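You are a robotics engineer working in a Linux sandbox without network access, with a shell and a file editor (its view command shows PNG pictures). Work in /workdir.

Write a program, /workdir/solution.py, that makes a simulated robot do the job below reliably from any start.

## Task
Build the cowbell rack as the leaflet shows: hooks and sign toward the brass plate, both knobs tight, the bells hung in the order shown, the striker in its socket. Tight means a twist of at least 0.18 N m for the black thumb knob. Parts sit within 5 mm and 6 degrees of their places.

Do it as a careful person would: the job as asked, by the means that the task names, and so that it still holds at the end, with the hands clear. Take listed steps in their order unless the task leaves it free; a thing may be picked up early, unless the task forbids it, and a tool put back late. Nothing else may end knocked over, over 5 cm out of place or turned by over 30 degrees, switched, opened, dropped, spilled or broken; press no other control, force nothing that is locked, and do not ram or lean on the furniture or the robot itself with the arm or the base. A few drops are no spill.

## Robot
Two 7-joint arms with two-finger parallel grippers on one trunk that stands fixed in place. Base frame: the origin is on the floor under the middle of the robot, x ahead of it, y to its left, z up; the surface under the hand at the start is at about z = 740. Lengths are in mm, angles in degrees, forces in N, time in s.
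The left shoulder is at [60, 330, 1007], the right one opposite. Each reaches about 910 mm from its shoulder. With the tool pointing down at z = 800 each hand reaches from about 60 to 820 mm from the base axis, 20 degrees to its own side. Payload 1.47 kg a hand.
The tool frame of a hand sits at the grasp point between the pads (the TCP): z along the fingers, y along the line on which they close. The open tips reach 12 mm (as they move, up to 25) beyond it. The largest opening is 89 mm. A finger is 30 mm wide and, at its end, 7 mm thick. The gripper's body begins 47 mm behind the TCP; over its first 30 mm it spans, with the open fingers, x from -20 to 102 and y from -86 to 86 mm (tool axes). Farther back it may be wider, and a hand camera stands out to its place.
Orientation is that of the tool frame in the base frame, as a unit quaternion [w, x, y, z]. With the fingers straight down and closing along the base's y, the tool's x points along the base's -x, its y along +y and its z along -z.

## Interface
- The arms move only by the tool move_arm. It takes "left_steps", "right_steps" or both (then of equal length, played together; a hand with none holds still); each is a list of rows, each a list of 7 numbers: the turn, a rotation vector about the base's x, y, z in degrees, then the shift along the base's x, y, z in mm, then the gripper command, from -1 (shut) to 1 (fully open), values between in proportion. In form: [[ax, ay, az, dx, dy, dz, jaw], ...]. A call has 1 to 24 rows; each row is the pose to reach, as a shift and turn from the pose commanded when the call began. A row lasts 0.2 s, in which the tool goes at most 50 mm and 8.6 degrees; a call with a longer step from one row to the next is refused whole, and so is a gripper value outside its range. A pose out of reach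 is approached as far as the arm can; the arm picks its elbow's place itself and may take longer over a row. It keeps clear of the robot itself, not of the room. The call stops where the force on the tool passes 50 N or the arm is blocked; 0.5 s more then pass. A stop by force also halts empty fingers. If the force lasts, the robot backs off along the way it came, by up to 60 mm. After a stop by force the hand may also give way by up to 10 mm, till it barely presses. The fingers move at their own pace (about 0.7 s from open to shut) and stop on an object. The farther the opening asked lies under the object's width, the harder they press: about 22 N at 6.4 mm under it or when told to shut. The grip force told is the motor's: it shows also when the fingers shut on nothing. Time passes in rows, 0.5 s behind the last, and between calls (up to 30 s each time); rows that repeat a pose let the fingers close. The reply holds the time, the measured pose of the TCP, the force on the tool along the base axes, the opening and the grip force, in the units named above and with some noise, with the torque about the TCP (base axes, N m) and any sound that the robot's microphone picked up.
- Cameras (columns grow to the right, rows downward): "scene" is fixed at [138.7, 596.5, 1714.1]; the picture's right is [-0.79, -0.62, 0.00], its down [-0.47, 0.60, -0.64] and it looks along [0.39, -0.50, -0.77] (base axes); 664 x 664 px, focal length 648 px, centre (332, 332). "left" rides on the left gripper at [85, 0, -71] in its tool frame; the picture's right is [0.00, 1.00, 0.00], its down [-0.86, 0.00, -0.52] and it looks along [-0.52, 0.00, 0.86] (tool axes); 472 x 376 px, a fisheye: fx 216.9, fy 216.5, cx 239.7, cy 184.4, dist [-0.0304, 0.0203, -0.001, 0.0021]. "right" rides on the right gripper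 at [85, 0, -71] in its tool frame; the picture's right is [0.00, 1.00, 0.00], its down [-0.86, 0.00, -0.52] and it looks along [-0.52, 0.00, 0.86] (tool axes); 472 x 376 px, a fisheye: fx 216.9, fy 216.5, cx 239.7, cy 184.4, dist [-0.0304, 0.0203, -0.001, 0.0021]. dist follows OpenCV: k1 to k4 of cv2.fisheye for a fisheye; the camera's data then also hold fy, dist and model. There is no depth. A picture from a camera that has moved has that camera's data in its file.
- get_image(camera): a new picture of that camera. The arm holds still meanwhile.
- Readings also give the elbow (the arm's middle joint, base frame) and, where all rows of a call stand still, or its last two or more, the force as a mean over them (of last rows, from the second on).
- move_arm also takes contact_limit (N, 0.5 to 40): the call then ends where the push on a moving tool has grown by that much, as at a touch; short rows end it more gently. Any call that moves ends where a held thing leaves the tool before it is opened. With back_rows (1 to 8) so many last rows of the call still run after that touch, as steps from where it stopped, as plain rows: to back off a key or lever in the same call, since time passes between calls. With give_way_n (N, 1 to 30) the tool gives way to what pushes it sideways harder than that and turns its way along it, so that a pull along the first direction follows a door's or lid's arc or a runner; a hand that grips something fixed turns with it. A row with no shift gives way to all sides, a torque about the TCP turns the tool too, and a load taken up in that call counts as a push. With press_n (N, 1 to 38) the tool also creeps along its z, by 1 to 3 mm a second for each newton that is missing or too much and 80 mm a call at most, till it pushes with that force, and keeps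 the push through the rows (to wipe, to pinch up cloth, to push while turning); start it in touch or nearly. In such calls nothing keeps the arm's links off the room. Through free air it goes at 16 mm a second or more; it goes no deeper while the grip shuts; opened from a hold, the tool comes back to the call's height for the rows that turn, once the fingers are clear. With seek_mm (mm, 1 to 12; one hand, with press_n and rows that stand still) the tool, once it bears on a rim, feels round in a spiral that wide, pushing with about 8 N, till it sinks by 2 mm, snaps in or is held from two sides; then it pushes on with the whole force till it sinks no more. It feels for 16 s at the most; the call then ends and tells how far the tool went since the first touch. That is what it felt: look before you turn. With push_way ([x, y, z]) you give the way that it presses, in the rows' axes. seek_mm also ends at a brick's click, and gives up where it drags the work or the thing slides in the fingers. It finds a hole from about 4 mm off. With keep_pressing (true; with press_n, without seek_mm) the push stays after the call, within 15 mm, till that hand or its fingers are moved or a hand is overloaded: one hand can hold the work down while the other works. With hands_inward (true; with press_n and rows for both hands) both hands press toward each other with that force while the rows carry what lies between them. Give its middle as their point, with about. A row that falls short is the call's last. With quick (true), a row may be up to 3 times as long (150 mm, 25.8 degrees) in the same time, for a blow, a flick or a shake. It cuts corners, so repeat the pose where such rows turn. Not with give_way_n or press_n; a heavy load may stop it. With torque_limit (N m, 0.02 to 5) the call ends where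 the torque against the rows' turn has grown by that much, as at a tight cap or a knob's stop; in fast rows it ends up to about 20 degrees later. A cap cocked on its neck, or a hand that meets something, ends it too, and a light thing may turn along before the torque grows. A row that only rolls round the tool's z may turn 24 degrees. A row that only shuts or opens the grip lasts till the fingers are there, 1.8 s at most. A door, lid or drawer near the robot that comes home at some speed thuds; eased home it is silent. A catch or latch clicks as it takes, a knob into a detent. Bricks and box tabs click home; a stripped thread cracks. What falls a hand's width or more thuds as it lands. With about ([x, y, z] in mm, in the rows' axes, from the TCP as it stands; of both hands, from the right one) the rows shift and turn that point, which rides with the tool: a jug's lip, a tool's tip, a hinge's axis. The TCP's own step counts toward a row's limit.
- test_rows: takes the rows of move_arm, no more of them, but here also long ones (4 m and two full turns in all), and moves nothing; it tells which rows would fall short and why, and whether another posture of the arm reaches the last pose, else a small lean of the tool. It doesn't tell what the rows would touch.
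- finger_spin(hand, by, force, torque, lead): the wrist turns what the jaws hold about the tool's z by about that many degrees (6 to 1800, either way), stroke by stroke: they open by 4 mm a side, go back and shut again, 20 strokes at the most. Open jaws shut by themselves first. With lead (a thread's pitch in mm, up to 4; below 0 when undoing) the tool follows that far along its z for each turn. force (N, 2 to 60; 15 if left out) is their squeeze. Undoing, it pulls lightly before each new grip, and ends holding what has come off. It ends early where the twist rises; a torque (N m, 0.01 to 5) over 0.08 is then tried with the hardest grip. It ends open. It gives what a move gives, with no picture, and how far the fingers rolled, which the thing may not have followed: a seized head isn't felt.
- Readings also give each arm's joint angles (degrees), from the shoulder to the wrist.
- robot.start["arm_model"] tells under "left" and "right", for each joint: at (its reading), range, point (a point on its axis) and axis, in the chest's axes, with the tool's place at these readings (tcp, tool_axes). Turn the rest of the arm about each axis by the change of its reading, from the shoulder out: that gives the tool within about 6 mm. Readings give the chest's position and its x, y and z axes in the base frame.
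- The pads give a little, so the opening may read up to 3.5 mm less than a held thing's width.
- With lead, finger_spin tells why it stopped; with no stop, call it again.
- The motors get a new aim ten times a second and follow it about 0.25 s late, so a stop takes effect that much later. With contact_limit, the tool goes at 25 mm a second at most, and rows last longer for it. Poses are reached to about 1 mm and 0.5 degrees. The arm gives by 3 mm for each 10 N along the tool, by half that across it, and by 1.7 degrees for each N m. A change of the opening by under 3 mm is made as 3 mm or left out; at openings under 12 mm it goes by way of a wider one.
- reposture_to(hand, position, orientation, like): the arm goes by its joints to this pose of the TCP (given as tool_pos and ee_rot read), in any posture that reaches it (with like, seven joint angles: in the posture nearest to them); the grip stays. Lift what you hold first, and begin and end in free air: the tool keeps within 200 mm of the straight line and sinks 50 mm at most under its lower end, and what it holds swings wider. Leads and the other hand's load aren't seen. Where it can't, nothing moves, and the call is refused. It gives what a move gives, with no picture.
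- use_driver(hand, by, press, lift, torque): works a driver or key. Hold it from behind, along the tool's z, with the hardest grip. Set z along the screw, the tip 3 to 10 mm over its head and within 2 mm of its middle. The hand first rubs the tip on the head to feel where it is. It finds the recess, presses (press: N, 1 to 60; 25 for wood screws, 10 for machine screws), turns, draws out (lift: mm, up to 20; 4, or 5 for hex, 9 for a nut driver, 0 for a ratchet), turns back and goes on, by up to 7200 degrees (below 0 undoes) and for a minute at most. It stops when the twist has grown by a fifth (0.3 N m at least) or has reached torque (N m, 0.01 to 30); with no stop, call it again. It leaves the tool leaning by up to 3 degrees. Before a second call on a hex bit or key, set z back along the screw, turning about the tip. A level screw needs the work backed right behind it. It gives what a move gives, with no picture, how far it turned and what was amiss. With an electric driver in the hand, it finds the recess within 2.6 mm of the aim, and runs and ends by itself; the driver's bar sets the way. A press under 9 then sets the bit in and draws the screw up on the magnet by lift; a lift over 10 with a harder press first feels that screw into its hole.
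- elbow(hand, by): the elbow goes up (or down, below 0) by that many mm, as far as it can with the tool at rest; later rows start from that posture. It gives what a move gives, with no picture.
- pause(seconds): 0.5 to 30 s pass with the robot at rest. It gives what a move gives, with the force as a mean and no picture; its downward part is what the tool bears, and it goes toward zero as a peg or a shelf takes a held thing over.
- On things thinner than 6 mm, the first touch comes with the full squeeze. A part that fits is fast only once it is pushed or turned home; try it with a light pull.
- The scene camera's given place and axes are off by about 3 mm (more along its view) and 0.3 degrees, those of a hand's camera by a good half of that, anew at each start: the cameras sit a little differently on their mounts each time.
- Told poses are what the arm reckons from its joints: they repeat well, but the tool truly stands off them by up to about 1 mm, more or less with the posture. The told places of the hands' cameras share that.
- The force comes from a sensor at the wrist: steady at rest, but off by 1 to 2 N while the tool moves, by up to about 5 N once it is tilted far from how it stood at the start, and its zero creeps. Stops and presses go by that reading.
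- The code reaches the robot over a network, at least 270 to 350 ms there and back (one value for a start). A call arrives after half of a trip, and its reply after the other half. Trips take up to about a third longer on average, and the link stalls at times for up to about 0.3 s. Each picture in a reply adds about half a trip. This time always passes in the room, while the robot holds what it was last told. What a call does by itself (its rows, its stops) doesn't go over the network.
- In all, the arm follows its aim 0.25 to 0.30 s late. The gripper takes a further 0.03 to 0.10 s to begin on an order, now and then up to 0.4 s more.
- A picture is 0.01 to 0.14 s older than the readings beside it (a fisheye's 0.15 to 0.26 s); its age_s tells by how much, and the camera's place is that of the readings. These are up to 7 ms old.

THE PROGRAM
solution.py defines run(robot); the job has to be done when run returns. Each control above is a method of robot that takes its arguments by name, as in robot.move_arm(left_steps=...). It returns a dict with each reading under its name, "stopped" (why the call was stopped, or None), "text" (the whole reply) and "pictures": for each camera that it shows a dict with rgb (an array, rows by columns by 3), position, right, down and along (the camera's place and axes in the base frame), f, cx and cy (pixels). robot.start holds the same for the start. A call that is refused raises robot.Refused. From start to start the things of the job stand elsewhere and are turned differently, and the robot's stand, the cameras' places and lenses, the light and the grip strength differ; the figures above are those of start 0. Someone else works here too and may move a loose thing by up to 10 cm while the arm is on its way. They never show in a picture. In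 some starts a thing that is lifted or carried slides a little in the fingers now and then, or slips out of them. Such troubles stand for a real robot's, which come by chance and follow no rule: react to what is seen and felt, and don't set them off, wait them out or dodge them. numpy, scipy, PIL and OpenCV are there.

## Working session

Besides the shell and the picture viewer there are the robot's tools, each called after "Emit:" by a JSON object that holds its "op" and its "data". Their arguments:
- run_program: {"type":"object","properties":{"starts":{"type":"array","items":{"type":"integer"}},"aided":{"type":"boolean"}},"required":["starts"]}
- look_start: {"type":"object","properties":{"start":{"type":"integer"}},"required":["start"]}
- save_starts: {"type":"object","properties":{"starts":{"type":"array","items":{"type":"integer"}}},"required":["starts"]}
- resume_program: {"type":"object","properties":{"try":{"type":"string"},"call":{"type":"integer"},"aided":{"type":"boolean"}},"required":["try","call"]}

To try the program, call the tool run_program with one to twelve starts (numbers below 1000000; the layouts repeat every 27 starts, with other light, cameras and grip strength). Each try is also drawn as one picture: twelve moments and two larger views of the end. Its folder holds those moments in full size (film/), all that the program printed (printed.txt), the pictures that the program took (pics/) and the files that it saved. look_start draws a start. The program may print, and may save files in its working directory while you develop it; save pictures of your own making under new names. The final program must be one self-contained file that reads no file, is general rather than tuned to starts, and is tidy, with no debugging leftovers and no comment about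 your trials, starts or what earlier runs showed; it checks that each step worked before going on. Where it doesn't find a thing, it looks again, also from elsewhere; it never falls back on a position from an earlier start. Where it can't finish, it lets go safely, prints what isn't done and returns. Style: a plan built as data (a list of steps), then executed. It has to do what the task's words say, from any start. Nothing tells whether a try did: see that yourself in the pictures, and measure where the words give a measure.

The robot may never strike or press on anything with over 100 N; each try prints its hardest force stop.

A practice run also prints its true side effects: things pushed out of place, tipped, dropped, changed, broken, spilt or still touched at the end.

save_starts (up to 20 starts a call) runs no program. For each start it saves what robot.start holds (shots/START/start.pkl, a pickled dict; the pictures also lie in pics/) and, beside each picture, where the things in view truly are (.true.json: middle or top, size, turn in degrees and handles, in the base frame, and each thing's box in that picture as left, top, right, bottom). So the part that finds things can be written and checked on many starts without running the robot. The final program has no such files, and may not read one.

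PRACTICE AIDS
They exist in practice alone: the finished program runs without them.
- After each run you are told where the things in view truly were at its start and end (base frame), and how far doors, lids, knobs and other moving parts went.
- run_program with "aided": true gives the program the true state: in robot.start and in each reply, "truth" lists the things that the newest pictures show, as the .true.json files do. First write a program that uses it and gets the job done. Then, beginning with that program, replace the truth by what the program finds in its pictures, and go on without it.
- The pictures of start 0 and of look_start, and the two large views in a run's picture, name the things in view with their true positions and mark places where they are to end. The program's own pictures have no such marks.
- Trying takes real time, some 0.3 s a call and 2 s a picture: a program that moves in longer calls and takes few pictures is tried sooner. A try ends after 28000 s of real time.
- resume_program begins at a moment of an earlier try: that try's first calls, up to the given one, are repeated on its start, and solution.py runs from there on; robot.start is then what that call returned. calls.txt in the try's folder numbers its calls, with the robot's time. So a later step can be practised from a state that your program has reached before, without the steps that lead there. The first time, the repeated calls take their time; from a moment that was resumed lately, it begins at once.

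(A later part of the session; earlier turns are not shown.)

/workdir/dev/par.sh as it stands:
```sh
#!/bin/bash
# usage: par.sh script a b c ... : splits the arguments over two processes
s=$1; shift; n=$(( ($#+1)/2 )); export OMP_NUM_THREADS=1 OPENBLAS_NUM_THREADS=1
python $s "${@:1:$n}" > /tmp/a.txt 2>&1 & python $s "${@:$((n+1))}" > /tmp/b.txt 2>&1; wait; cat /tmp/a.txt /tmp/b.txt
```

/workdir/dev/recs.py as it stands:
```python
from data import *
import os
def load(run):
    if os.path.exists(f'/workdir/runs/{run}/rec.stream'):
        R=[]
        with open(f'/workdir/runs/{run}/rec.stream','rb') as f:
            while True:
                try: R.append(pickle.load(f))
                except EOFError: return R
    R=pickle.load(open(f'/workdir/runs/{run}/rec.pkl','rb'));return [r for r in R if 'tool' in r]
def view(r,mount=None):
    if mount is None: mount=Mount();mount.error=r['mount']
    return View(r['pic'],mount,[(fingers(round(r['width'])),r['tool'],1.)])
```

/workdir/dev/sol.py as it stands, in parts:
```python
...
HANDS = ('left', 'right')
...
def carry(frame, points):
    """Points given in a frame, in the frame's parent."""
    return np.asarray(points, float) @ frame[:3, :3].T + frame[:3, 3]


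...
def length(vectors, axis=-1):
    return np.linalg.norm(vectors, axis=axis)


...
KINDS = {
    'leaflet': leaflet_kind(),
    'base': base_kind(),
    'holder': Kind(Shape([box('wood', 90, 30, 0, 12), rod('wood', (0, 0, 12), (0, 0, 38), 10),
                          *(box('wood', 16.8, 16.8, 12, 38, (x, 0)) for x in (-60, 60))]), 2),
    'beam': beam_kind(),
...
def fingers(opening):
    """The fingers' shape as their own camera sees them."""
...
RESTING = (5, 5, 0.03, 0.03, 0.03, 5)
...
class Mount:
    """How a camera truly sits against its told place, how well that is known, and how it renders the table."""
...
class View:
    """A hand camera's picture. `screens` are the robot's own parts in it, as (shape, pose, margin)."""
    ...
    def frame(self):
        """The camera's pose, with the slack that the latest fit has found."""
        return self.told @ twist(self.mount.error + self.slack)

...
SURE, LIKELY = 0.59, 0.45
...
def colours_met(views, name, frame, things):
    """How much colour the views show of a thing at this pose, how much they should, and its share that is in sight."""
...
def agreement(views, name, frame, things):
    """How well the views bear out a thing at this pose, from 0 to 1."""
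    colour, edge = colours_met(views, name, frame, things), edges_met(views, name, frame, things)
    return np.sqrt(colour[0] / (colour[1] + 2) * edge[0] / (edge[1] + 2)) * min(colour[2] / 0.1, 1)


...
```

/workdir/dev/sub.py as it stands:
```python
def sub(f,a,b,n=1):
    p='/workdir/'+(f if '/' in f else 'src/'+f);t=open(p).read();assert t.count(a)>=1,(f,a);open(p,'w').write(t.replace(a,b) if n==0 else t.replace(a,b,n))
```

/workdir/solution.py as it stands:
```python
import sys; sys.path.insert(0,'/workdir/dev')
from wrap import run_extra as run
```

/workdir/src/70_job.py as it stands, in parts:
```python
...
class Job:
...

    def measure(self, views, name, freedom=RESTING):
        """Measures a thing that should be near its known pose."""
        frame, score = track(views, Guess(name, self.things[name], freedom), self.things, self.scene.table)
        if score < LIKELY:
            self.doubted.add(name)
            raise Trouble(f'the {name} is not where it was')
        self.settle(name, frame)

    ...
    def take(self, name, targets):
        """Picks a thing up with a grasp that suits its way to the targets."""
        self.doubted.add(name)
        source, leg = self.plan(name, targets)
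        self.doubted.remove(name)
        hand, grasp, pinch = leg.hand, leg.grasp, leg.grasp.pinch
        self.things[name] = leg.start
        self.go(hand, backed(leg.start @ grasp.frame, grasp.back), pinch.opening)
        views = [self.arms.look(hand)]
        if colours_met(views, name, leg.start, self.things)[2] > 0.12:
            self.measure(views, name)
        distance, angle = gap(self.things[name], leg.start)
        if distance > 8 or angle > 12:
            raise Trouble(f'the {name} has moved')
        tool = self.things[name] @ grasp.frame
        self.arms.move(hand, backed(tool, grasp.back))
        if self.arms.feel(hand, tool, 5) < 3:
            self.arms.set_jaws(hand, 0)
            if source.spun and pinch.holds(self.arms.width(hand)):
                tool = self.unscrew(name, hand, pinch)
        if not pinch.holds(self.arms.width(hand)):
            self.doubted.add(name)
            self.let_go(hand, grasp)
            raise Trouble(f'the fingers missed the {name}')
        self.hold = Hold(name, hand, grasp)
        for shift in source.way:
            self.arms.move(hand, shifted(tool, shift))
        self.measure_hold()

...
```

```bash
cd /workdir && dev/par.sh dev/mock.py 17 1 14 5 10 12; cat > dev/t_scores.py <<'E'
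"""Agreement of the recorded poses in recorded views: old colour model against new."""
from recs import *
import importlib.util
sp=importlib.util.spec_from_file_location('old','/tmp/sol_old.py');old=importlib.util.module_from_spec(sp);sys.modules['old']=old;sp.loader.exec_module(old)
import sol
for tag in sys.argv[1:]:
    R=load(tag);out={}
    M={m:{h:m.Mount() for h in HANDS} for m in (old,sol)};S=[]
    for k,r in enumerate(R):
        vs={}
        for m in M:
            M[m][r['hand']].error=r['mount'];vs[m]=m.View(r['pic'],M[m][r['hand']],[(m.fingers(round(r['width'])),r['tool'],1.)])
        if k<8 or len(r['things'])<14: continue
        for n,F in r['things'].items():
            if n=='leaflet': continue
            mid=carry(F,KINDS[n].shape.middle);key=n.split()[0] if 'bell' in n else n.split()[-1]
            if not any(length(mid-x['centre'])<3 for x in r['truth'] or [] if key in x['name'].split()): continue
            c=colours_met([vs[sol]],n,F,r['things'])
            if c[2]<.15 or length(mid-vs[sol].frame[:3,3])>260: continue
            S.append((n.split()[-1] if n!='white bell' else 'white',*[m.agreement([vs[m]],n,F,r['things']) for m in M]))
    print(tag,*[f"{n}:{np.mean([s[1] for s in S if s[0]==n]):.2f}>{np.mean([s[2] for s in S if s[0]==n]):.2f}" for n in sorted({s[0] for s in S})],'worst',np.sort([s[2]-s[1] for s in S])[:2],flush=True)
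E
dev/par.sh dev/t_scores.py 024_start86 024_start89 024_start103 020_start75 024_start94 024_start98
```

```text
17 11 calls 394 sim 1071 cpu 87 MB 292 {'RELAY': 4, 'FIND': 2, 'stroke': 2, 'ASIDE': 1}
1 11 calls 473 sim 1253 cpu 104 MB 322 {'RELAY': 4, 'FIND': 5, 'stroke': 5, 'ASIDE': 3}
14 11 calls 341 sim 948 cpu 81 MB 326 {'RELAY': 2, 'ASIDE': 1}
5 11 calls 319 sim 919 cpu 72 MB 294 {'FIND': 1, 'stroke': 1}
10 11 calls 435 sim 1158 cpu 93 MB 321 {'RELAY': 4, 'FIND': 4, 'stroke': 4, 'ASIDE': 2}
Not done: second post, beam, first knob, second knob, sign, red bell, yellow bell, green bell, white bell, striker - the second post is not where it was
12 1 calls 265 sim 498 cpu 72 MB 321 {'TROUBLE': 16, 'FIND': 16, 'stroke': 1, 'ASIDE': 1}
024_start86 base:0.47>0.47 beam:0.59>0.61 bell:0.64>0.64 holder:0.61>0.62 knob:0.64>0.68 post:0.66>0.67 sign:0.55>0.54 striker:0.65>0.65 white:0.59>0.60 worst [-0.11 -0.06]
024_start89 base:0.53>0.53 beam:0.58>0.59 bell:0.70>0.70 holder:0.60>0.60 knob:0.61>0.63 post:0.58>0.58 striker:0.73>0.74 white:0.63>0.63 worst [-0.01 -0.01]
024_start103 base:0.50>0.50 beam:0.59>0.60 bell:0.58>0.58 holder:0.55>0.55 knob:0.52>0.56 post:0.55>0.56 sign:0.47>0.48 striker:0.61>0.60 white:0.57>0.57 worst [-0.11 -0.06]
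020_start75 base:0.51>0.52 beam:0.60>0.61 bell:0.62>0.63 holder:0.60>0.61 knob:0.64>0.66 post:0.58>0.57 sign:0.63>0.65 striker:0.64>0.64 white:0.61>0.64 worst [-0.19 -0.12]
024_start94 base:0.57>0.57 beam:0.63>0.65 bell:0.65>0.65 holder:0.57>0.57 knob:0.63>0.66 post:0.57>0.57 sign:0.62>0.63 striker:0.63>0.63 white:0.62>0.64 worst [-0.06 -0.06]
024_start98 base:0.59>0.59 beam:0.61>0.61 bell:0.58>0.59 holder:0.59>0.58 knob:0.61>0.63 post:0.56>0.55 sign:0.66>0.67 striker:0.57>0.56 white:0.59>0.58 worst [-0.06 -0.05]
```

```bash
cd /workdir && grep -nE "post" mock/12/log.txt | sed -E 's/\[\(array.*//' | cut -c1-190 | head -24; ls mock/12 | head -8
```

```text
2:[2 0s]     reposture_to left {} [ 330.  450. 1070.] F [0, 0, 0] T [0, 0, 0] w 88.9   
4:[4 0s]     reposture_to right {} [ 330. -450. 1070.] F [0, 0, 0] T [0, 0, 0] w 88.9   
9:[28 12s]   track first post 8 0.84 [586.1 356.1 752. ] [ 0. -0.  4.] moved [-0.  -0.9 -0. ] [-0.   0.   0.1] | truth d[-0.1 -0.   0. ] yaw -86 tilt 0
10:[28 12s]   track second post 8 0.86 [706. 365. 752.] [ 0.  -0.   4.1] moved [ 0.2 -0.2 -0. ] [ 0.  -0.   0.2] | truth d[-0. -0. -0.] yaw -86 tilt 0
35:[63 38s] STEP first post
36:[63 38s]  plan first post  left pinch (0, 0, 128) from [586.1 356.  890.    4.1   0.   -0. ] to [691.2 174.6 898.   -9.8   0.    0. ] 
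37:[68 38s]   track first post 1 0.75 [585.8 356.  752. ] [ 0.  -0.   4.3] moved [-0.2 -0.1  0. ] [-0.   0.   0.2] | truth d[0.2 0.1 0. ] yaw -86 tilt 0
39:[73 39s]   hold first post | truth d[0.1 0.  0.3] yaw -86 tilt 0 mount [ 0.1  1.6  1.1  1.5  3.1 -2.5]
40:[73 39s]  plan first post held left pinch (0, 0, 128) from [585.8 355.9 935.    4.3   0.   -0. ] to [691.3 174.6 898.3  -9.8   0.1   0.2] 
42:[76 40s]   hold first post | truth d[ 0.2 -0.   0.1] yaw -100 tilt 0 base | truth d[ 0. -0.  0.] yaw -100 tilt 0 mount [ 0.1  1.6  1.   1.3  3.  -2.5]
44:[80 40s]  misfit first post 0.00 [-168.    22.3   20. ] [-0.  0. 90.]
45:[85 41s]  misfit first post 0.12 [-168.    22.    19.7] [-0.1  0.2 89.9]
46:[85 41s]   inspect first post True 0.83 | truth d[ 0.1 -0.1 -0. ] yaw -100 tilt 0
47:[85 41s] STEP second post
48:[85 41s]  plan second post  left pinch (0, 0, 128) from [702.6 364.8 889.4   4.2   1.5 -20. ] to [ 630.5 -155.7  897.4   -9.8   -3.4  -19.7] 
49:[90 41s]   track second post 1 0.44 [706.1 365.  752. ] [   0.     0.  -175.5] moved [ 0.1 -0.1 -0. ] [0.  0.  0.3] | truth d[-0.1 -0.  -0. ] yaw -86 tilt 0
50:[90 41s] TROUBLE the second post is not where it was 
51:[90 41s]  FIND second post
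52:[98 43s]   track second post 2 0.00 [ 633.9 -156.3  760. ] [ -0.   -0.  -99.8] moved [0. 0. 0.] [-0.  0.  0.] | truth d[ 57.3 331.   -0.4] yaw -100 tilt 0
53:[98 43s]   track second post 2 0.83 [706.  364.9 752. ] [ 0. -0.  4.] moved [ 0.2 -0.4  0. ] [0. 0. 0.] | truth d[-0.   0.1  0. ] yaw -86 tilt 0
54:[98 43s]  misfit second post 131.55 [-357.9    4.7   12.1] [  0.    0.  103.8]
55:[98 43s]  plan second post  left pinch (0, 0, 128) from [702.6 364.7 889.4   4.    1.4 -20. ] to [ 630.5 -155.7  897.4   -9.8   -3.4  -19.7] 
56:[102 43s]   track second post 1 0.44 [706.1 365.  752. ] [   0.     0.  -175.8] moved [ 0.   0.1 -0. ] [0.  0.  0.2] | truth d[-0.1  0.   0. ] yaw -86 tilt 0
57:[102 43s] TROUBLE the second post is not where it was 
i085_first_post.jpg
i176_first_post.jpg
log.txt
o032_beam.jpg
o046_beam.jpg
o052_base.jpg
o068_first_post.jpg
o076_base.jpg
```

```bash
cd /workdir && python - <<'E'
import sys,re;sys.path.insert(0,'dev')
from sub import sub
sub('src/70_job.py','''    def measure(self, views, name, freedom=RESTING):''','''    def measure(self, views, name, freedom=RESTING, least=LIKELY):''')
sub('src/70_job.py','''        if score < LIKELY:
            self.doubted.add(name)''','''        if score < least:
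            self.doubted.add(name)''')
sub('src/70_job.py','''            self.measure(views, name)
        distance, angle''','''            self.measure(views, name, least=LIKELY - 0.1 * min(self.failures, 3))
        distance, angle''')
E
python build.py; dev/par.sh dev/mock.py 12 0 3 15 19 23 21 26 2 4 6 7 | cut -c1-150
```

```text
2010 lines
12 11 calls 362 sim 1015 cpu 78 MB 298 {'TROUBLE': 1, 'RELAY': 2, 'FIND': 2, 'stroke': 1, 'ASIDE': 1}
0 11 calls 343 sim 976 cpu 74 MB 314 {'RELAY': 2, 'FIND': 1, 'stroke': 1}
3 11 calls 337 sim 960 cpu 84 MB 321 {'RELAY': 2, 'FIND': 1, 'stroke': 1}
15 11 calls 346 sim 991 cpu 78 MB 321 {'RELAY': 2, 'FIND': 1, 'stroke': 1, 'ASIDE': 1}
19 11 calls 427 sim 1143 cpu 89 MB 321 {'RELAY': 2, 'FIND': 3, 'stroke': 3, 'ASIDE': 3}
23 11 calls 335 sim 928 cpu 74 MB 327 {'RELAY': 2, 'ASIDE': 1}
21 11 calls 419 sim 1112 cpu 105 MB 281 {'RELAY': 8, 'FIND': 2, 'stroke': 2, 'MOCK': 2, 'ASIDE': 1}
26 11 calls 388 sim 1068 cpu 98 MB 318 {'RELAY': 4, 'FIND': 2, 'stroke': 2, 'ASIDE': 1}
2 11 calls 336 sim 963 cpu 68 MB 321 {'RELAY': 4}
4 11 calls 436 sim 1153 cpu 93 MB 327 {'RELAY': 6, 'FIND': 3, 'stroke': 3, 'ASIDE': 2}
6 11 calls 286 sim 843 cpu 66 MB 327 {}
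7 11 calls 404 sim 1077 cpu 83 MB 329 {'RELAY': 6, 'FIND': 1, 'stroke': 1, 'ASIDE': 1}
```

```bash
cd /workdir && grep -B2 MOCK mock/21/log.txt | cut -c1-200; python build.py final; cat build.py; python -m pyflakes solution.py 2>&1 | head; head -c 300 solution.py; grep -n "^# ---" solution.py; cp -r src /tmp/src_ctx9a
```

```text
[55 43s]     move_arm right {'contact_limit': 5} [766.7   0.1 794.7] F [0, 0, 0] T [0, 0, 0] w 0.0   
[56 43s]     move_arm right {'contact_limit': 25} [700.6  23.3 794.7] F [0, 0, 0] T [0, 0, 0] w 0.0   
[56 43s] MOCK collision -2.5 [705.3  21.7 794.7]
[56 43s] MOCK collision -2.5 [705.3  21.7 794.7]
2010 lines
import glob,sys
text='\n\n\n'.join(open(f).read().strip('\n') for f in sorted(glob.glob('/workdir/src/[0-9]*.py')))+'\n'
open('/workdir/dev/sol.py','w').write(text)
if len(sys.argv)>1 and sys.argv[1]=='final': open('/workdir/solution.py','w').write(text)
print(text.count('\n'),'lines')
python3.13: No module named pyflakes
"""Builds the cowbell rack.

Every part has a solid model. The hand cameras find the parts by colour and measure them by their edges; a planner
picks the hand, the grasp and the way; PLAN, near the end of the file, lists the steps. Lengths are in mm, angles
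in degrees, and a pose is a 4 x 4 matrix.
28:# ---------------------------------------------------------------------------------------------------- geometry
107:# ---------------------------------------------------------------------------------------------------- solid models
366:# ---------------------------------------------------------------------------------------------------- robot model
502:# ---------------------------------------------------------------------------------------------------- vision
966:# ---------------------------------------------------------------------------------------------------- planning
1251:# ---------------------------------------------------------------------------------------------------- sliding the base
1324:# ---------------------------------------------------------------------------------------------------- the arms
1437:# ---------------------------------------------------------------------------------------------------- the job
1941:# ---------------------------------------------------------------------------------------------------- the plan
```

Emit:
{"op": "run_program", "data": {"starts": [108,109,110,111,112,114,115,118,120,122,127,129], "aided": false}}

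```text
start 108: the program ran to its end; ended at 1146 s after 357 calls; force stops 0; side effects: none; picture: runs/025_start108/film.png
truly, at the start (base frame, mm): slate rack base middle [676.0, 18.0, 765.0], turned -76.0 degrees; oak post middle [595.0, 310.0, 840.0], turned -76.0 degrees; oak post middle [712.0, 339.0, 840.0], turned -76.0 degrees; hook beam middle [503.0, 40.0, 753.0], turned -89.0 degrees; supper sign middle [653.0, 428.0, 765.0], turned 24.0 degrees; red cowbell middle [648.0, -310.0, 782.0], turned 14.0 degrees; yellow cowbell middle [547.0, -309.0, 778.0], turned 171.0 degrees; green cowbell middle [455.0, -298.0, 776.0], turned -166.0 degrees; white cowbell middle [757.0, -388.0, 773.0], turned -171.0 degrees; bell striker middle [653.0, 325.0, 805.0], turned -76.0 degrees; black thumb knob middle [417.0, 69.0, 751.0], turned -105.0 degrees; black thumb knob middle [761.0, 484.0, 751.0], turned -4.0 degrees
truly, at the end (base frame, mm): slate rack base middle [653.0, 10.0, 765.0], turned -84.0 degrees; oak post middle [692.0, -155.0, 849.0], turned 6.0 degrees; oak post middle [655.0, 179.0, 849.0], turned -84.0 degrees; hook beam middle [651.0, 9.0, 923.0], turned -84.0 degrees; supper sign middle [672.0, 11.0, 953.0], turned -84.0 degrees; red cowbell middle [626.0, 118.0, 883.0], turned 96.0 degrees; yellow cowbell middle [632.0, 44.0, 886.0], turned 96.0 degrees; green cowbell middle [641.0, -29.0, 889.0], turned -84.0 degrees; white cowbell middle [649.0, -103.0, 892.0], turned -84.0 degrees; bell striker middle [628.0, -167.0, 813.0], turned 172.0 degrees; black thumb knob middle [654.0, 179.0, 939.0], turned -84.0 degrees; black thumb knob middle [690.0, -155.0, 939.0], turned 7.0 degrees

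start 109: the program ran to its end; ended at 4073 s after 1220 calls; force stops 0; side effects: rk white on the floor; picture: runs/025_start109/film.png
truly, at the start (base frame, mm): slate rack base middle [818.0, 14.0, 765.0], turned -82.0 degrees; oak post middle [568.0, 323.0, 840.0], turned -75.0 degrees; oak post middle [684.0, 354.0, 840.0], turned -75.0 degrees; hook beam middle [582.0, 63.0, 753.0], turned 95.0 degrees; supper sign middle [661.0, 473.0, 765.0], turned 30.0 degrees; red cowbell middle [572.0, -300.0, 782.0], turned 0.0 degrees; yellow cowbell middle [592.0, -216.0, 778.0], turned -16.0 degrees; green cowbell middle [679.0, -391.0, 776.0], turned 89.0 degrees; white cowbell middle [628.0, -456.0, 773.0], turned -156.0 degrees; bell striker middle [626.0, 338.0, 805.0], turned -75.0 degrees; black thumb knob middle [678.0, 68.0, 751.0], turned -25.0 degrees; black thumb knob middle [497.0, 290.0, 751.0], turned 64.0 degrees; wooden parts holder middle [626.0, 338.0, 760.0], turned 15.0 degrees
truly, at the end (base frame, mm): slate rack base middle [673.0, -3.0, 765.0], turned -91.0 degrees; oak post middle [693.0, -171.0, 849.0], turned 178.0 degrees; oak post middle [697.0, 165.0, 849.0], turned -92.0 degrees; hook beam middle [674.0, -3.0, 923.0], turned -91.0 degrees; supper sign middle [695.0, -3.0, 953.0], turned -90.0 degrees; red cowbell middle [659.0, 108.0, 884.0], turned -91.0 degrees; yellow cowbell middle [660.0, 34.0, 887.0], turned 89.0 degrees; green cowbell middle [659.0, -40.0, 890.0], turned 89.0 degrees; white cowbell middle [357.0, 173.0, 10.0], turned -94.0 degrees; bell striker middle [625.0, 338.0, 805.0], turned -75.0 degrees; black thumb knob middle [693.0, -171.0, 939.0], turned -108.0 degrees; black thumb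 knob middle [697.0, 165.0, 939.0], turned 47.0 degrees; wooden parts holder middle [625.0, 338.0, 760.0], turned 15.0 degrees
Not done: white bell, striker - the white bell is not to be found

start 110: the program ran to its end; ended at 1204 s after 380 calls; force stops 0; side effects: none; picture: runs/025_start110/film.png
truly, at the start (base frame, mm): slate rack base middle [658.0, -39.0, 765.0], turned -81.0 degrees; oak post middle [549.0, 220.0, 840.0], turned -72.0 degrees; oak post middle [663.0, 257.0, 840.0], turned -72.0 degrees; hook beam middle [481.0, -172.0, 753.0], turned 97.0 degrees; supper sign middle [689.0, 317.0, 765.0], turned 1.0 degrees; red cowbell middle [557.0, -441.0, 782.0], turned 85.0 degrees; yellow cowbell middle [611.0, -350.0, 778.0], turned 55.0 degrees; green cowbell middle [833.0, -283.0, 776.0], turned -162.0 degrees; white cowbell middle [488.0, -425.0, 773.0], turned -111.0 degrees; bell striker middle [606.0, 238.0, 805.0], turned -72.0 degrees; black thumb knob middle [444.0, 103.0, 751.0], turned -145.0 degrees; black thumb knob middle [525.0, 109.0, 751.0], turned 60.0 degrees
truly, at the end (base frame, mm): slate rack base middle [658.0, -39.0, 765.0], turned -81.0 degrees; oak post middle [655.0, 130.0, 848.0], turned -82.0 degrees; oak post middle [705.0, -202.0, 848.0], turned -173.0 degrees; hook beam middle [658.0, -39.0, 923.0], turned -81.0 degrees; supper sign middle [680.0, -37.0, 953.0], turned -81.0 degrees; red cowbell middle [627.0, 68.0, 884.0], turned 99.0 degrees; yellow cowbell middle [638.0, -5.0, 887.0], turned 99.0 degrees; green cowbell middle [649.0, -78.0, 890.0], turned -81.0 degrees; white cowbell middle [660.0, -151.0, 892.0], turned -81.0 degrees; bell striker middle [640.0, -217.0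, 813.0], turned -50.0 degrees; black thumb knob middle [654.0, 130.0, 939.0], turned -145.0 degrees; black thumb knob middle [704.0, -202.0, 939.0], turned 17.0 degrees

start 111: the program ran to its end; ended at 1222 s after 376 calls; force stops 0; side effects: none; picture: runs/025_start111/film.png
truly, at the start (base frame, mm): slate rack base middle [671.0, -38.0, 765.0], turned 102.0 degrees; oak post middle [663.0, 237.0, 840.0], turned -96.0 degrees; oak post middle [782.0, 223.0, 840.0], turned -96.0 degrees; hook beam middle [474.0, -10.0, 753.0], turned -82.0 degrees; supper sign middle [540.0, 249.0, 765.0], turned -12.0 degrees; red cowbell middle [504.0, -405.0, 782.0], turned 44.0 degrees; yellow cowbell middle [664.0, -383.0, 778.0], turned -136.0 degrees; green cowbell middle [632.0, -528.0, 776.0], turned 100.0 degrees; white cowbell middle [540.0, -537.0, 773.0], turned -103.0 degrees; bell striker middle [722.0, 230.0, 805.0], turned -96.0 degrees; black thumb knob middle [480.0, 362.0, 751.0], turned -108.0 degrees; black thumb knob middle [414.0, 217.0, 751.0], turned -61.0 degrees; wooden parts holder middle [722.0, 230.0, 760.0], turned -6.0 degrees
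truly, at the end (base frame, mm): slate rack base middle [647.0, -42.0, 765.0], turned 110.0 degrees; oak post middle [682.0, -208.0, 848.0], turned -71.0 degrees; oak post middle [569.0, 109.0, 848.0], turned -72.0 degrees; hook beam middle [646.0, -43.0, 923.0], turned 110.0 degrees; supper sign middle [626.0, -49.0, 953.0], turned 110.0 degrees; red cowbell middle [699.0, -142.0, 884.0], turned 110.0 degrees; yellow cowbell middle [674.0, -72.0, 887.0], turned -70.0 degrees; green cowbell middle [649.0, -2.0, 890.0], turned 110.0 degrees; white cowbell middle [624.0, 67.0, 892.0], turned -70.0 degrees; bell striker middle [629.0, 136.0, 813.0], turned 95.0 degrees; black thumb knob middle [683.0, -208.0, 939.0], turned 127.0 degrees; black thumb knob middle [570.0, 109.0, 939.0], turned -78.0 degrees

start 112: the program ran to its end; ended at 1380 s after 458 calls; force stops 0; side effects: none; picture: runs/025_start112/film.png
truly, at the start (base frame, mm): slate rack base middle [729.0, -169.0, 765.0], turned -96.0 degrees; oak post middle [535.0, 271.0, 840.0], turned -99.0 degrees; oak post middle [653.0, 252.0, 840.0], turned -99.0 degrees; hook beam middle [488.0, -71.0, 753.0], turned -89.0 degrees; supper sign middle [667.0, 367.0, 765.0], turned -1.0 degrees; red cowbell middle [591.0, -265.0, 782.0], turned -135.0 degrees; yellow cowbell middle [447.0, -355.0, 778.0], turned 75.0 degrees; green cowbell middle [534.0, -348.0, 776.0], turned 158.0 degrees; white cowbell middle [675.0, -428.0, 773.0], turned -29.0 degrees; bell striker middle [594.0, 262.0, 805.0], turned -99.0 degrees; black thumb knob middle [623.0, 177.0, 751.0], turned 138.0 degrees; black thumb knob middle [561.0, 3.0, 751.0], turned -169.0 degrees; wooden parts holder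 middle [594.0, 262.0, 760.0], turned -9.0 degrees
truly, at the end (base frame, mm): slate rack base middle [649.0, -170.0, 765.0], turned -79.0 degrees; oak post middle [703.0, -330.0, 849.0], turned -170.0 degrees; oak post middle [638.0, -1.0, 849.0], turned -79.0 degrees; hook beam middle [649.0, -170.0, 923.0], turned -79.0 degrees; supper sign middle [670.0, -165.0, 953.0], turned -79.0 degrees; red cowbell middle [612.0, -64.0, 884.0], turned -79.0 degrees; yellow cowbell middle [627.0, -137.0, 887.0], turned 101.0 degrees; green cowbell middle [643.0, -209.0, 890.0], turned 102.0 degrees; white cowbell middle [656.0, -282.0, 892.0], turned 101.0 degrees; bell striker middle [640.0, -348.0, 813.0], turned -92.0 degrees; black thumb knob middle [637.0, -1.0, 939.0], turned 110.0 degrees; black thumb knob middle [703.0, -330.0, 939.0], turned 143.0 degrees

start 114: the program ran to its end; ended at 995 s after 294 calls; force stops 0; side effects: none; picture: runs/025_start114/film.png
truly, at the start (base frame, mm): slate rack base middle [587.0, 128.0, 765.0], turned -88.0 degrees; oak post middle [489.0, 383.0, 840.0], turned -86.0 degrees; oak post middle [609.0, 392.0, 840.0], turned -86.0 degrees; hook beam middle [398.0, 54.0, 753.0], turned -87.0 degrees; supper sign middle [585.0, 496.0, 765.0], turned -40.0 degrees; red cowbell middle [533.0, -205.0, 782.0], turned -32.0 degrees; yellow cowbell middle [392.0, -189.0, 778.0], turned -137.0 degrees; green cowbell middle [434.0, -343.0, 776.0], turned -50.0 degrees; white cowbell middle [680.0, -176.0, 773.0], turned 97.0 degrees; bell striker middle [549.0, 388.0, 805.0], turned -86.0 degrees; black thumb knob middle [708.0, 123.0, 751.0], turned 129.0 degrees; black thumb knob middle [413.0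, 419.0, 751.0], turned 21.0 degrees; wooden parts holder middle [549.0, 388.0, 760.0], turned 4.0 degrees
truly, at the end (base frame, mm): slate rack base middle [587.0, 128.0, 765.0], turned -88.0 degrees; oak post middle [605.0, 296.0, 849.0], turned -89.0 degrees; oak post middle [614.0, -40.0, 849.0], turned -90.0 degrees; hook beam middle [588.0, 127.0, 923.0], turned -88.0 degrees; supper sign middle [609.0, 128.0, 953.0], turned -89.0 degrees; yellow cowbell middle [573.0, 164.0, 887.0], turned -88.0 degrees; green cowbell middle [574.0, 90.0, 890.0], turned -88.0 degrees; white cowbell middle [576.0, 16.0, 892.0], turned 92.0 degrees; bell striker middle [549.0, -46.0, 813.0], turned 92.0 degrees; black thumb knob middle [613.0, -40.0, 939.0], turned -30.0 degrees; wooden parts holder middle [548.0, 387.0, 760.0], turned 5.0 degrees

start 115: the program ran to its end; ended at 1256 s after 417 calls; force stops 0; side effects: none; picture: runs/025_start115/film.png
truly, at the start (base frame, mm): slate rack base middle [649.0, -126.0, 765.0], turned -89.0 degrees; oak post middle [605.0, 218.0, 840.0], turned -105.0 degrees; oak post middle [721.0, 187.0, 840.0], turned -105.0 degrees; hook beam middle [493.0, -15.0, 753.0], turned -97.0 degrees; supper sign middle [637.0, 401.0, 765.0], turned 19.0 degrees; red cowbell middle [613.0, -383.0, 782.0], turned -65.0 degrees; yellow cowbell middle [578.0, -492.0, 778.0], turned -144.0 degrees; green cowbell middle [537.0, -269.0, 776.0], turned 120.0 degrees; white cowbell middle [828.0, -166.0, 773.0], turned 176.0 degrees; bell striker middle [663.0, 203.0, 805.0], turned -105.0 degrees; black thumb knob middle [653.0, 333.0, 751.0], turned -105.0 degrees; black thumb knob middle [511.0, 219.0, 751.0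], turned -64.0 degrees; wooden parts holder middle [663.0, 203.0, 760.0], turned -15.0 degrees
truly, at the end (base frame, mm): slate rack base middle [641.0, -126.0, 765.0], turned -86.0 degrees; oak post middle [651.0, 43.0, 849.0], turned -87.0 degrees; oak post middle [673.0, -292.0, 849.0], turned -177.0 degrees; hook beam middle [640.0, -126.0, 923.0], turned -86.0 degrees; supper sign middle [661.0, -124.0, 953.0], turned -86.0 degrees; red cowbell middle [614.0, -17.0, 883.0], turned -86.0 degrees; yellow cowbell middle [624.0, -90.0, 887.0], turned -86.0 degrees; green cowbell middle [628.0, -164.0, 889.0], turned 94.0 degrees; white cowbell middle [633.0, -238.0, 892.0], turned 94.0 degrees; bell striker middle [609.0, -301.0, 813.0], turned -101.0 degrees; black thumb knob middle [672.0, -292.0, 939.0], turned 145.0 degrees; black thumb knob middle [649.0, 43.0, 939.0], turned -94.0 degrees

start 118: the program ran to its end; ended at 1457 s after 468 calls; force stops 0; side effects: none; picture: runs/025_start118/film.png
truly, at the start (base frame, mm): slate rack base middle [774.0, -77.0, 765.0], turned -92.0 degrees; oak post middle [445.0, 253.0, 840.0], turned -120.0 degrees; oak post middle [548.0, 192.0, 840.0], turned -120.0 degrees; hook beam middle [457.0, -74.0, 753.0], turned -95.0 degrees; supper sign middle [730.0, 292.0, 765.0], turned -4.0 degrees; red cowbell middle [432.0, -505.0, 782.0], turned 85.0 degrees; yellow cowbell middle [598.0, -362.0, 778.0], turned -39.0 degrees; green cowbell middle [752.0, -402.0, 776.0], turned -180.0 degrees; white cowbell middle [446.0, -310.0, 773.0], turned -48.0 degrees; bell striker middle [496.0, 223.0, 805.0], turned -120.0 degrees; black thumb knob middle [585.0, 102.0, 751.0], turned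 67.0 degrees; black thumb knob middle [671.0, 104.0, 751.0], turned 91.0 degrees; wooden parts holder middle [496.0, 223.0, 760.0], turned -30.0 degrees
truly, at the end (base frame, mm): slate rack base middle [679.0, -82.0, 765.0], turned -83.0 degrees; oak post middle [721.0, -246.0, 849.0], turned -175.0 degrees; oak post middle [681.0, 87.0, 849.0], turned -84.0 degrees; hook beam middle [680.0, -82.0, 923.0], turned -83.0 degrees; supper sign middle [701.0, -80.0, 953.0], turned -83.0 degrees; red cowbell middle [652.0, 26.0, 884.0], turned 97.0 degrees; yellow cowbell middle [660.0, -48.0, 887.0], turned -83.0 degrees; green cowbell middle [670.0, -121.0, 890.0], turned -83.0 degrees; white cowbell middle [678.0, -194.0, 892.0], turned -83.0 degrees; bell striker middle [656.0, -259.0, 813.0], turned -114.0 degrees; black thumb knob middle [680.0, 87.0, 939.0], turned 44.0 degrees; black thumb knob middle [721.0, -246.0, 939.0], turned 34.0 degrees; wooden parts holder middle [497.0, 222.0, 760.0], turned -30.0 degrees

start 120: the program ran to its end; ended at 1223 s after 378 calls; force stops 0; side effects: none; picture: runs/025_start120/film.png
truly, at the start (base frame, mm): slate rack base middle [661.0, 8.0, 765.0], turned -107.0 degrees; oak post middle [586.0, 356.0, 840.0], turned -86.0 degrees; oak post middle [706.0, 365.0, 840.0], turned -86.0 degrees; hook beam middle [493.0, 30.0, 753.0], turned -90.0 degrees; supper sign middle [715.0, 468.0, 765.0], turned 14.0 degrees; red cowbell middle [593.0, -286.0, 782.0], turned -19.0 degrees; yellow cowbell middle [414.0, 2.0, 778.0], turned -70.0 degrees; green cowbell middle [485.0, -218.0, 776.0], turned -125.0 degrees; white cowbell middle [508.0, -323.0, 773.0], turned -45.0 degrees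; bell striker middle [646.0, 361.0, 805.0], turned -86.0 degrees; black thumb knob middle [471.0, 359.0, 751.0], turned 179.0 degrees; black thumb knob middle [637.0, 287.0, 751.0], turned 92.0 degrees
truly, at the end (base frame, mm): slate rack base middle [647.0, 13.0, 765.0], turned -102.0 degrees; oak post middle [634.0, -155.0, 849.0], turned -12.0 degrees; oak post middle [702.0, 173.0, 849.0], turned -103.0 degrees; hook beam middle [646.0, 14.0, 923.0], turned -102.0 degrees; supper sign middle [667.0, 10.0, 953.0], turned -102.0 degrees; red cowbell middle [654.0, 125.0, 884.0], turned -102.0 degrees; yellow cowbell middle [639.0, 53.0, 887.0], turned -102.0 degrees; green cowbell middle [622.0, -20.0, 889.0], turned 78.0 degrees; white cowbell middle [609.0, -92.0, 892.0], turned -102.0 degrees; bell striker middle [570.0, -147.0, 813.0], turned 94.0 degrees; black thumb knob middle [701.0, 173.0, 939.0], turned 158.0 degrees; black thumb knob middle [633.0, -155.0, 939.0], turned 2.0 degrees

start 122: the program ran to its end; ended at 1093 s after 353 calls; force stops 0; side effects: none; picture: runs/025_start122/film.png
truly, at the start (base frame, mm): slate rack base middle [602.0, 8.0, 765.0], turned -92.0 degrees; oak post middle [609.0, 292.0, 840.0], turned -87.0 degrees; oak post middle [729.0, 299.0, 840.0], turned -87.0 degrees; hook beam middle [461.0, -58.0, 753.0], turned -86.0 degrees; supper sign middle [594.0, 421.0, 765.0], turned 17.0 degrees; red cowbell middle [588.0, -312.0, 782.0], turned -38.0 degrees; yellow cowbell middle [438.0, -372.0, 778.0], turned -160.0 degrees; green cowbell middle [366.0, -186.0, 776.0], turned -123.0 degrees; white cowbell middle [729.0, -120.0, 773.0], turned 25.0 degrees; bell striker middle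 [669.0, 295.0, 805.0], turned -87.0 degrees; black thumb knob middle [730.0, 24.0, 751.0], turned -5.0 degrees; black thumb knob middle [378.0, 29.0, 751.0], turned -117.0 degrees; wooden parts holder middle [669.0, 295.0, 760.0], turned 3.0 degrees
truly, at the end (base frame, mm): slate rack base middle [602.0, 8.0, 765.0], turned -92.0 degrees; oak post middle [620.0, -161.0, 849.0], turned -2.0 degrees; oak post middle [629.0, 176.0, 849.0], turned -92.0 degrees; hook beam middle [603.0, 8.0, 923.0], turned -92.0 degrees; supper sign middle [625.0, 7.0, 953.0], turned -92.0 degrees; red cowbell middle [591.0, 119.0, 884.0], turned -92.0 degrees; yellow cowbell middle [590.0, 45.0, 887.0], turned 88.0 degrees; green cowbell middle [587.0, -29.0, 890.0], turned -92.0 degrees; white cowbell middle [585.0, -103.0, 892.0], turned 88.0 degrees; bell striker middle [554.0, -163.0, 813.0], turned 58.0 degrees; black thumb knob middle [619.0, -161.0, 939.0], turned -110.0 degrees; black thumb knob middle [629.0, 176.0, 939.0], turned -103.0 degrees

start 127: the program ran to its end; ended at 1470 s after 484 calls; force stops 0; side effects: none; picture: runs/025_start127/film.png
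truly, at the start (base frame, mm): slate rack base middle [713.0, -138.0, 765.0], turned -88.0 degrees; oak post middle [635.0, 142.0, 840.0], turned -88.0 degrees; oak post middle [755.0, 146.0, 840.0], turned -88.0 degrees; hook beam middle [593.0, -120.0, 753.0], turned -90.0 degrees; supper sign middle [625.0, 296.0, 765.0], turned 13.0 degrees; red cowbell middle [865.0, -142.0, 782.0], turned -132.0 degrees; yellow cowbell middle [607.0, -430.0, 778.0], turned 174.0 degrees; green cowbell middle [526.0, -392.0, 776.0], turned 165.0 degrees; white cowbell middle [717.0, -483.0, 773.0], turned 149.0 degrees; bell striker middle [695.0, 144.0, 805.0], turned -88.0 degrees; black thumb knob middle [547.0, 230.0, 751.0], turned 114.0 degrees; black thumb knob middle [816.0, 7.0, 751.0], turned -77.0 degrees; wooden parts holder middle [695.0, 144.0, 760.0], turned 2.0 degrees
truly, at the end (base frame, mm): slate rack base middle [666.0, -141.0, 765.0], turned -79.0 degrees; oak post middle [719.0, -302.0, 849.0], turned -81.0 degrees; oak post middle [656.0, 28.0, 848.0], turned -79.0 degrees; hook beam middle [667.0, -140.0, 923.0], turned -79.0 degrees; supper sign middle [689.0, -137.0, 953.0], turned -79.0 degrees; red cowbell middle [633.0, -34.0, 884.0], turned 101.0 degrees; yellow cowbell middle [646.0, -107.0, 887.0], turned -79.0 degrees; green cowbell middle [659.0, -180.0, 890.0], turned 101.0 degrees; white cowbell middle [672.0, -252.0, 892.0], turned 101.0 degrees; bell striker middle [655.0, -320.0, 813.0], turned -35.0 degrees; black thumb knob middle [719.0, -302.0, 939.0], turned -35.0 degrees; black thumb knob middle [655.0, 28.0, 939.0], turned 89.0 degrees

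start 129: the program ran to its end; ended at 1948 s after 616 calls; force stops 0; side effects: none; picture: runs/025_start129/film.png
truly, at the start (base frame, mm): slate rack base middle [699.0, -150.0, 765.0], turned 69.0 degrees; oak post middle [613.0, 169.0, 840.0], turned -87.0 degrees; oak post middle [733.0, 176.0, 840.0], turned -87.0 degrees; hook beam middle [476.0, -99.0, 753.0], turned 101.0 degrees; supper sign middle [604.0, 352.0, 765.0], turned 27.0 degrees; red cowbell middle [458.0, -404.0, 782.0], turned -143.0 degrees; yellow cowbell middle [463.0, -494.0, 778.0], turned 43.0 degrees; green cowbell middle [564.0, -399.0, 776.0], turned 21.0 degrees; white cowbell middle [727.0, -449.0, 773.0], turned -34.0 degrees; bell striker middle [673.0, 173.0, 805.0], turned -87.0 degrees; black thumb knob middle [796.0, 297.0, 751.0], turned -117.0 degrees; black thumb knob middle [755.0, 93.0, 751.0], turned 92.0 degrees
truly, at the end (base frame, mm): slate rack base middle [633.0, -127.0, 765.0], turned 91.0 degrees; oak post middle [607.0, 40.0, 849.0], turned -90.0 degrees; oak post middle [615.0, -295.0, 849.0], turned 1.0 degrees; hook beam middle [633.0, -127.0, 923.0], turned 91.0 degrees; supper sign middle [612.0, -129.0, 953.0], turned 91.0 degrees; red cowbell middle [652.0, -238.0, 884.0], turned -89.0 degrees; yellow cowbell middle [651.0, -164.0, 887.0], turned 91.0 degrees; green cowbell middle [649.0, -90.0, 889.0], turned 91.0 degrees; white cowbell middle [647.0, -16.0, 892.0], turned -89.0 degrees; bell striker middle [672.0, 47.0, 813.0], turned -57.0 degrees; black thumb knob middle [608.0, 40.0, 939.0], turned 179.0 degrees; black thumb knob middle [616.0, -295.0, 939.0], turned 140.0 degrees
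```

```bash
cd /workdir; ls runs/025_start109 | head; ls runs/025_start109/pics | wc -l; cat runs/025_start109/printed.txt | head -5; head -c 600 runs/025_start109/calls.txt; grep -n -i -E "left the|thud" runs/025_start*/calls.txt | cut -c1-260
```

```text
calls.txt
film
film.png
pics
printed.txt
solution.py
592
Not done: white bell, striker - the white bell is not to be found
1 1.5 s move_arm
2 5.1 s reposture_to
3 6.7 s move_arm
4 10.3 s reposture_to
5 15.4 s move_arm
6 15.7 s get_image
7 19.1 s move_arm
8 22.1 s move_arm
9 22.4 s get_image
10 27.2 s move_arm
11 27.6 s get_image
12 30.9 s move_arm
13 34.0 s move_arm
14 34.3 s get_image
15 39.1 s move_arm
16 43.4 s move_arm
17 48.2 s move_arm
18 48.5 s get_image
19 51.9 s move_arm
20 55.0 s move_arm
21 55.3 s get_image
22 60.1 s move_arm
23 60.4 s get_image
24 63.7 s move_arm
25 66.8 s move_arm
26 67.1 s get_image
27 71.8 s move_arm
28 76.0 s move_arm
29 107.5 s reposture_to
30 109.1 s move_arm
31 112.4 s move_arm
```

View /workdir/runs/025_start114/film.png

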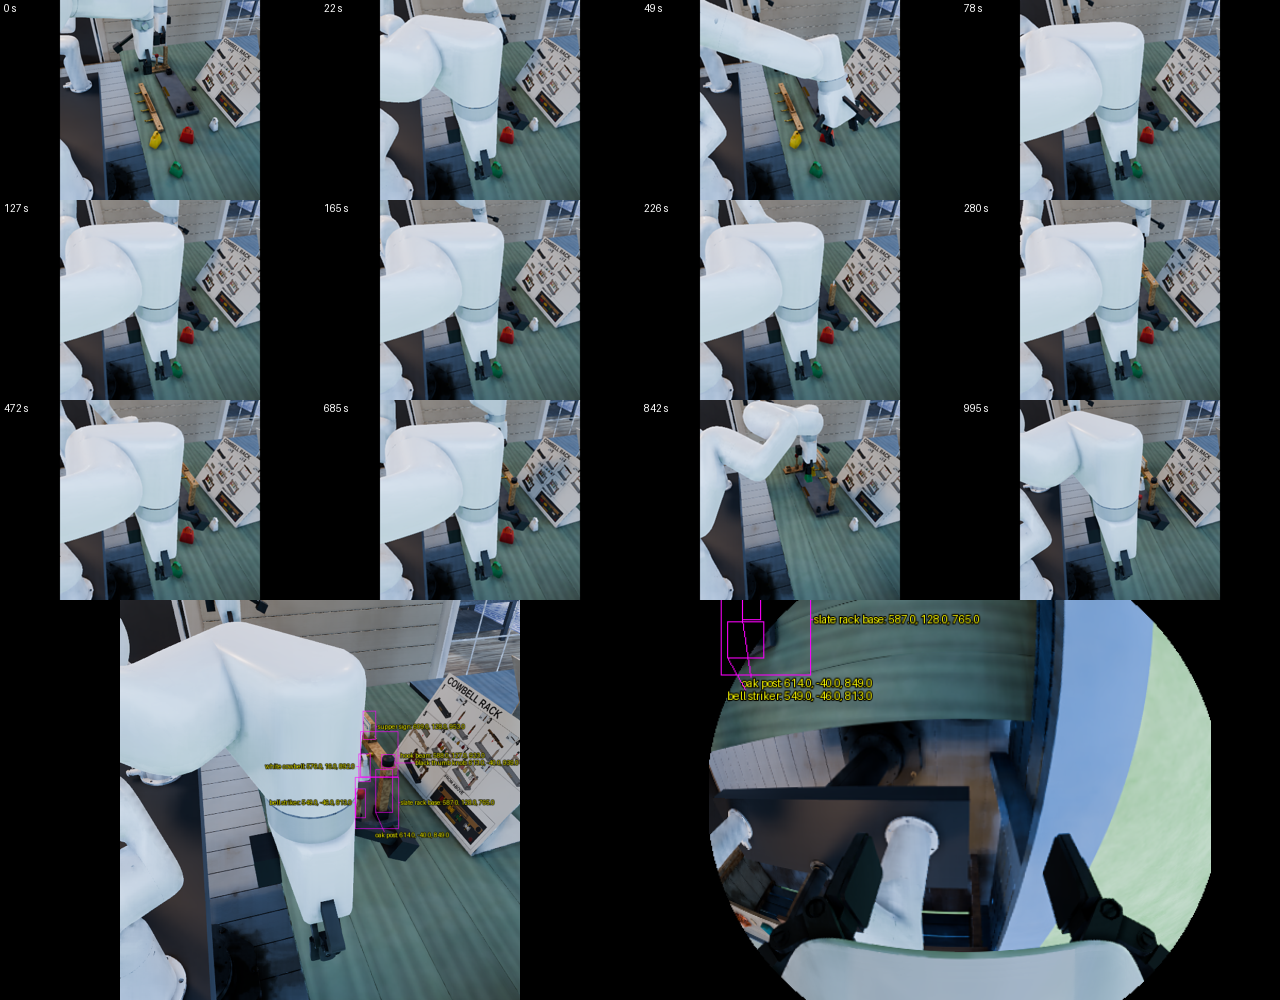

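```bash
cd /workdir && ls runs/025_start114/pics | grep png | tail -12 && ls runs/025_start114 && cat runs/025_start114/printed.txt | tail -5; ls runs/025_start109/pics | grep -c png; cat runs/025_start109/printed.txt | tail; cat dev/mont.py
```

```text
285_right.png
290_right.png
295_right.png
301_right.png
306_right.png
311_left.png
317_left.png
322_left.png
327_left.png
331_left.png
333_left.png
337_left.png
calls.txt
film
film.png
pics
printed.txt
solution.py
296
Not done: white bell, striker - the white bell is not to be found
import sys
from PIL import Image, ImageDraw
def mont(files, out, cols, scale=1.0, labels=None):
    ims=[Image.open(f).convert('RGB') if isinstance(f,str) else Image.fromarray(f) for f in files]
    ims=[i.resize((int(i.width*scale),int(i.height*scale)),Image.LANCZOS) for i in ims]
    w=max(i.width for i in ims);h=max(i.height for i in ims)
    rows=(len(ims)+cols-1)//cols
    M=Image.new('RGB',(w*cols,h*rows))
    d=ImageDraw.Draw(M)
    for k,i in enumerate(ims):
        M.paste(i,((k%cols)*w,(k//cols)*h))
        l=labels[k] if labels else (files[k][-30:] if isinstance(files[k],str) else str(k))
        d.text(((k%cols)*w+3,(k//cols)*h+3),l,fill=(255,255,0))
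    M.save(out)
if __name__=='__main__':
    mont(sys.argv[4:],sys.argv[1],int(sys.argv[2]),float(sys.argv[3]))
```

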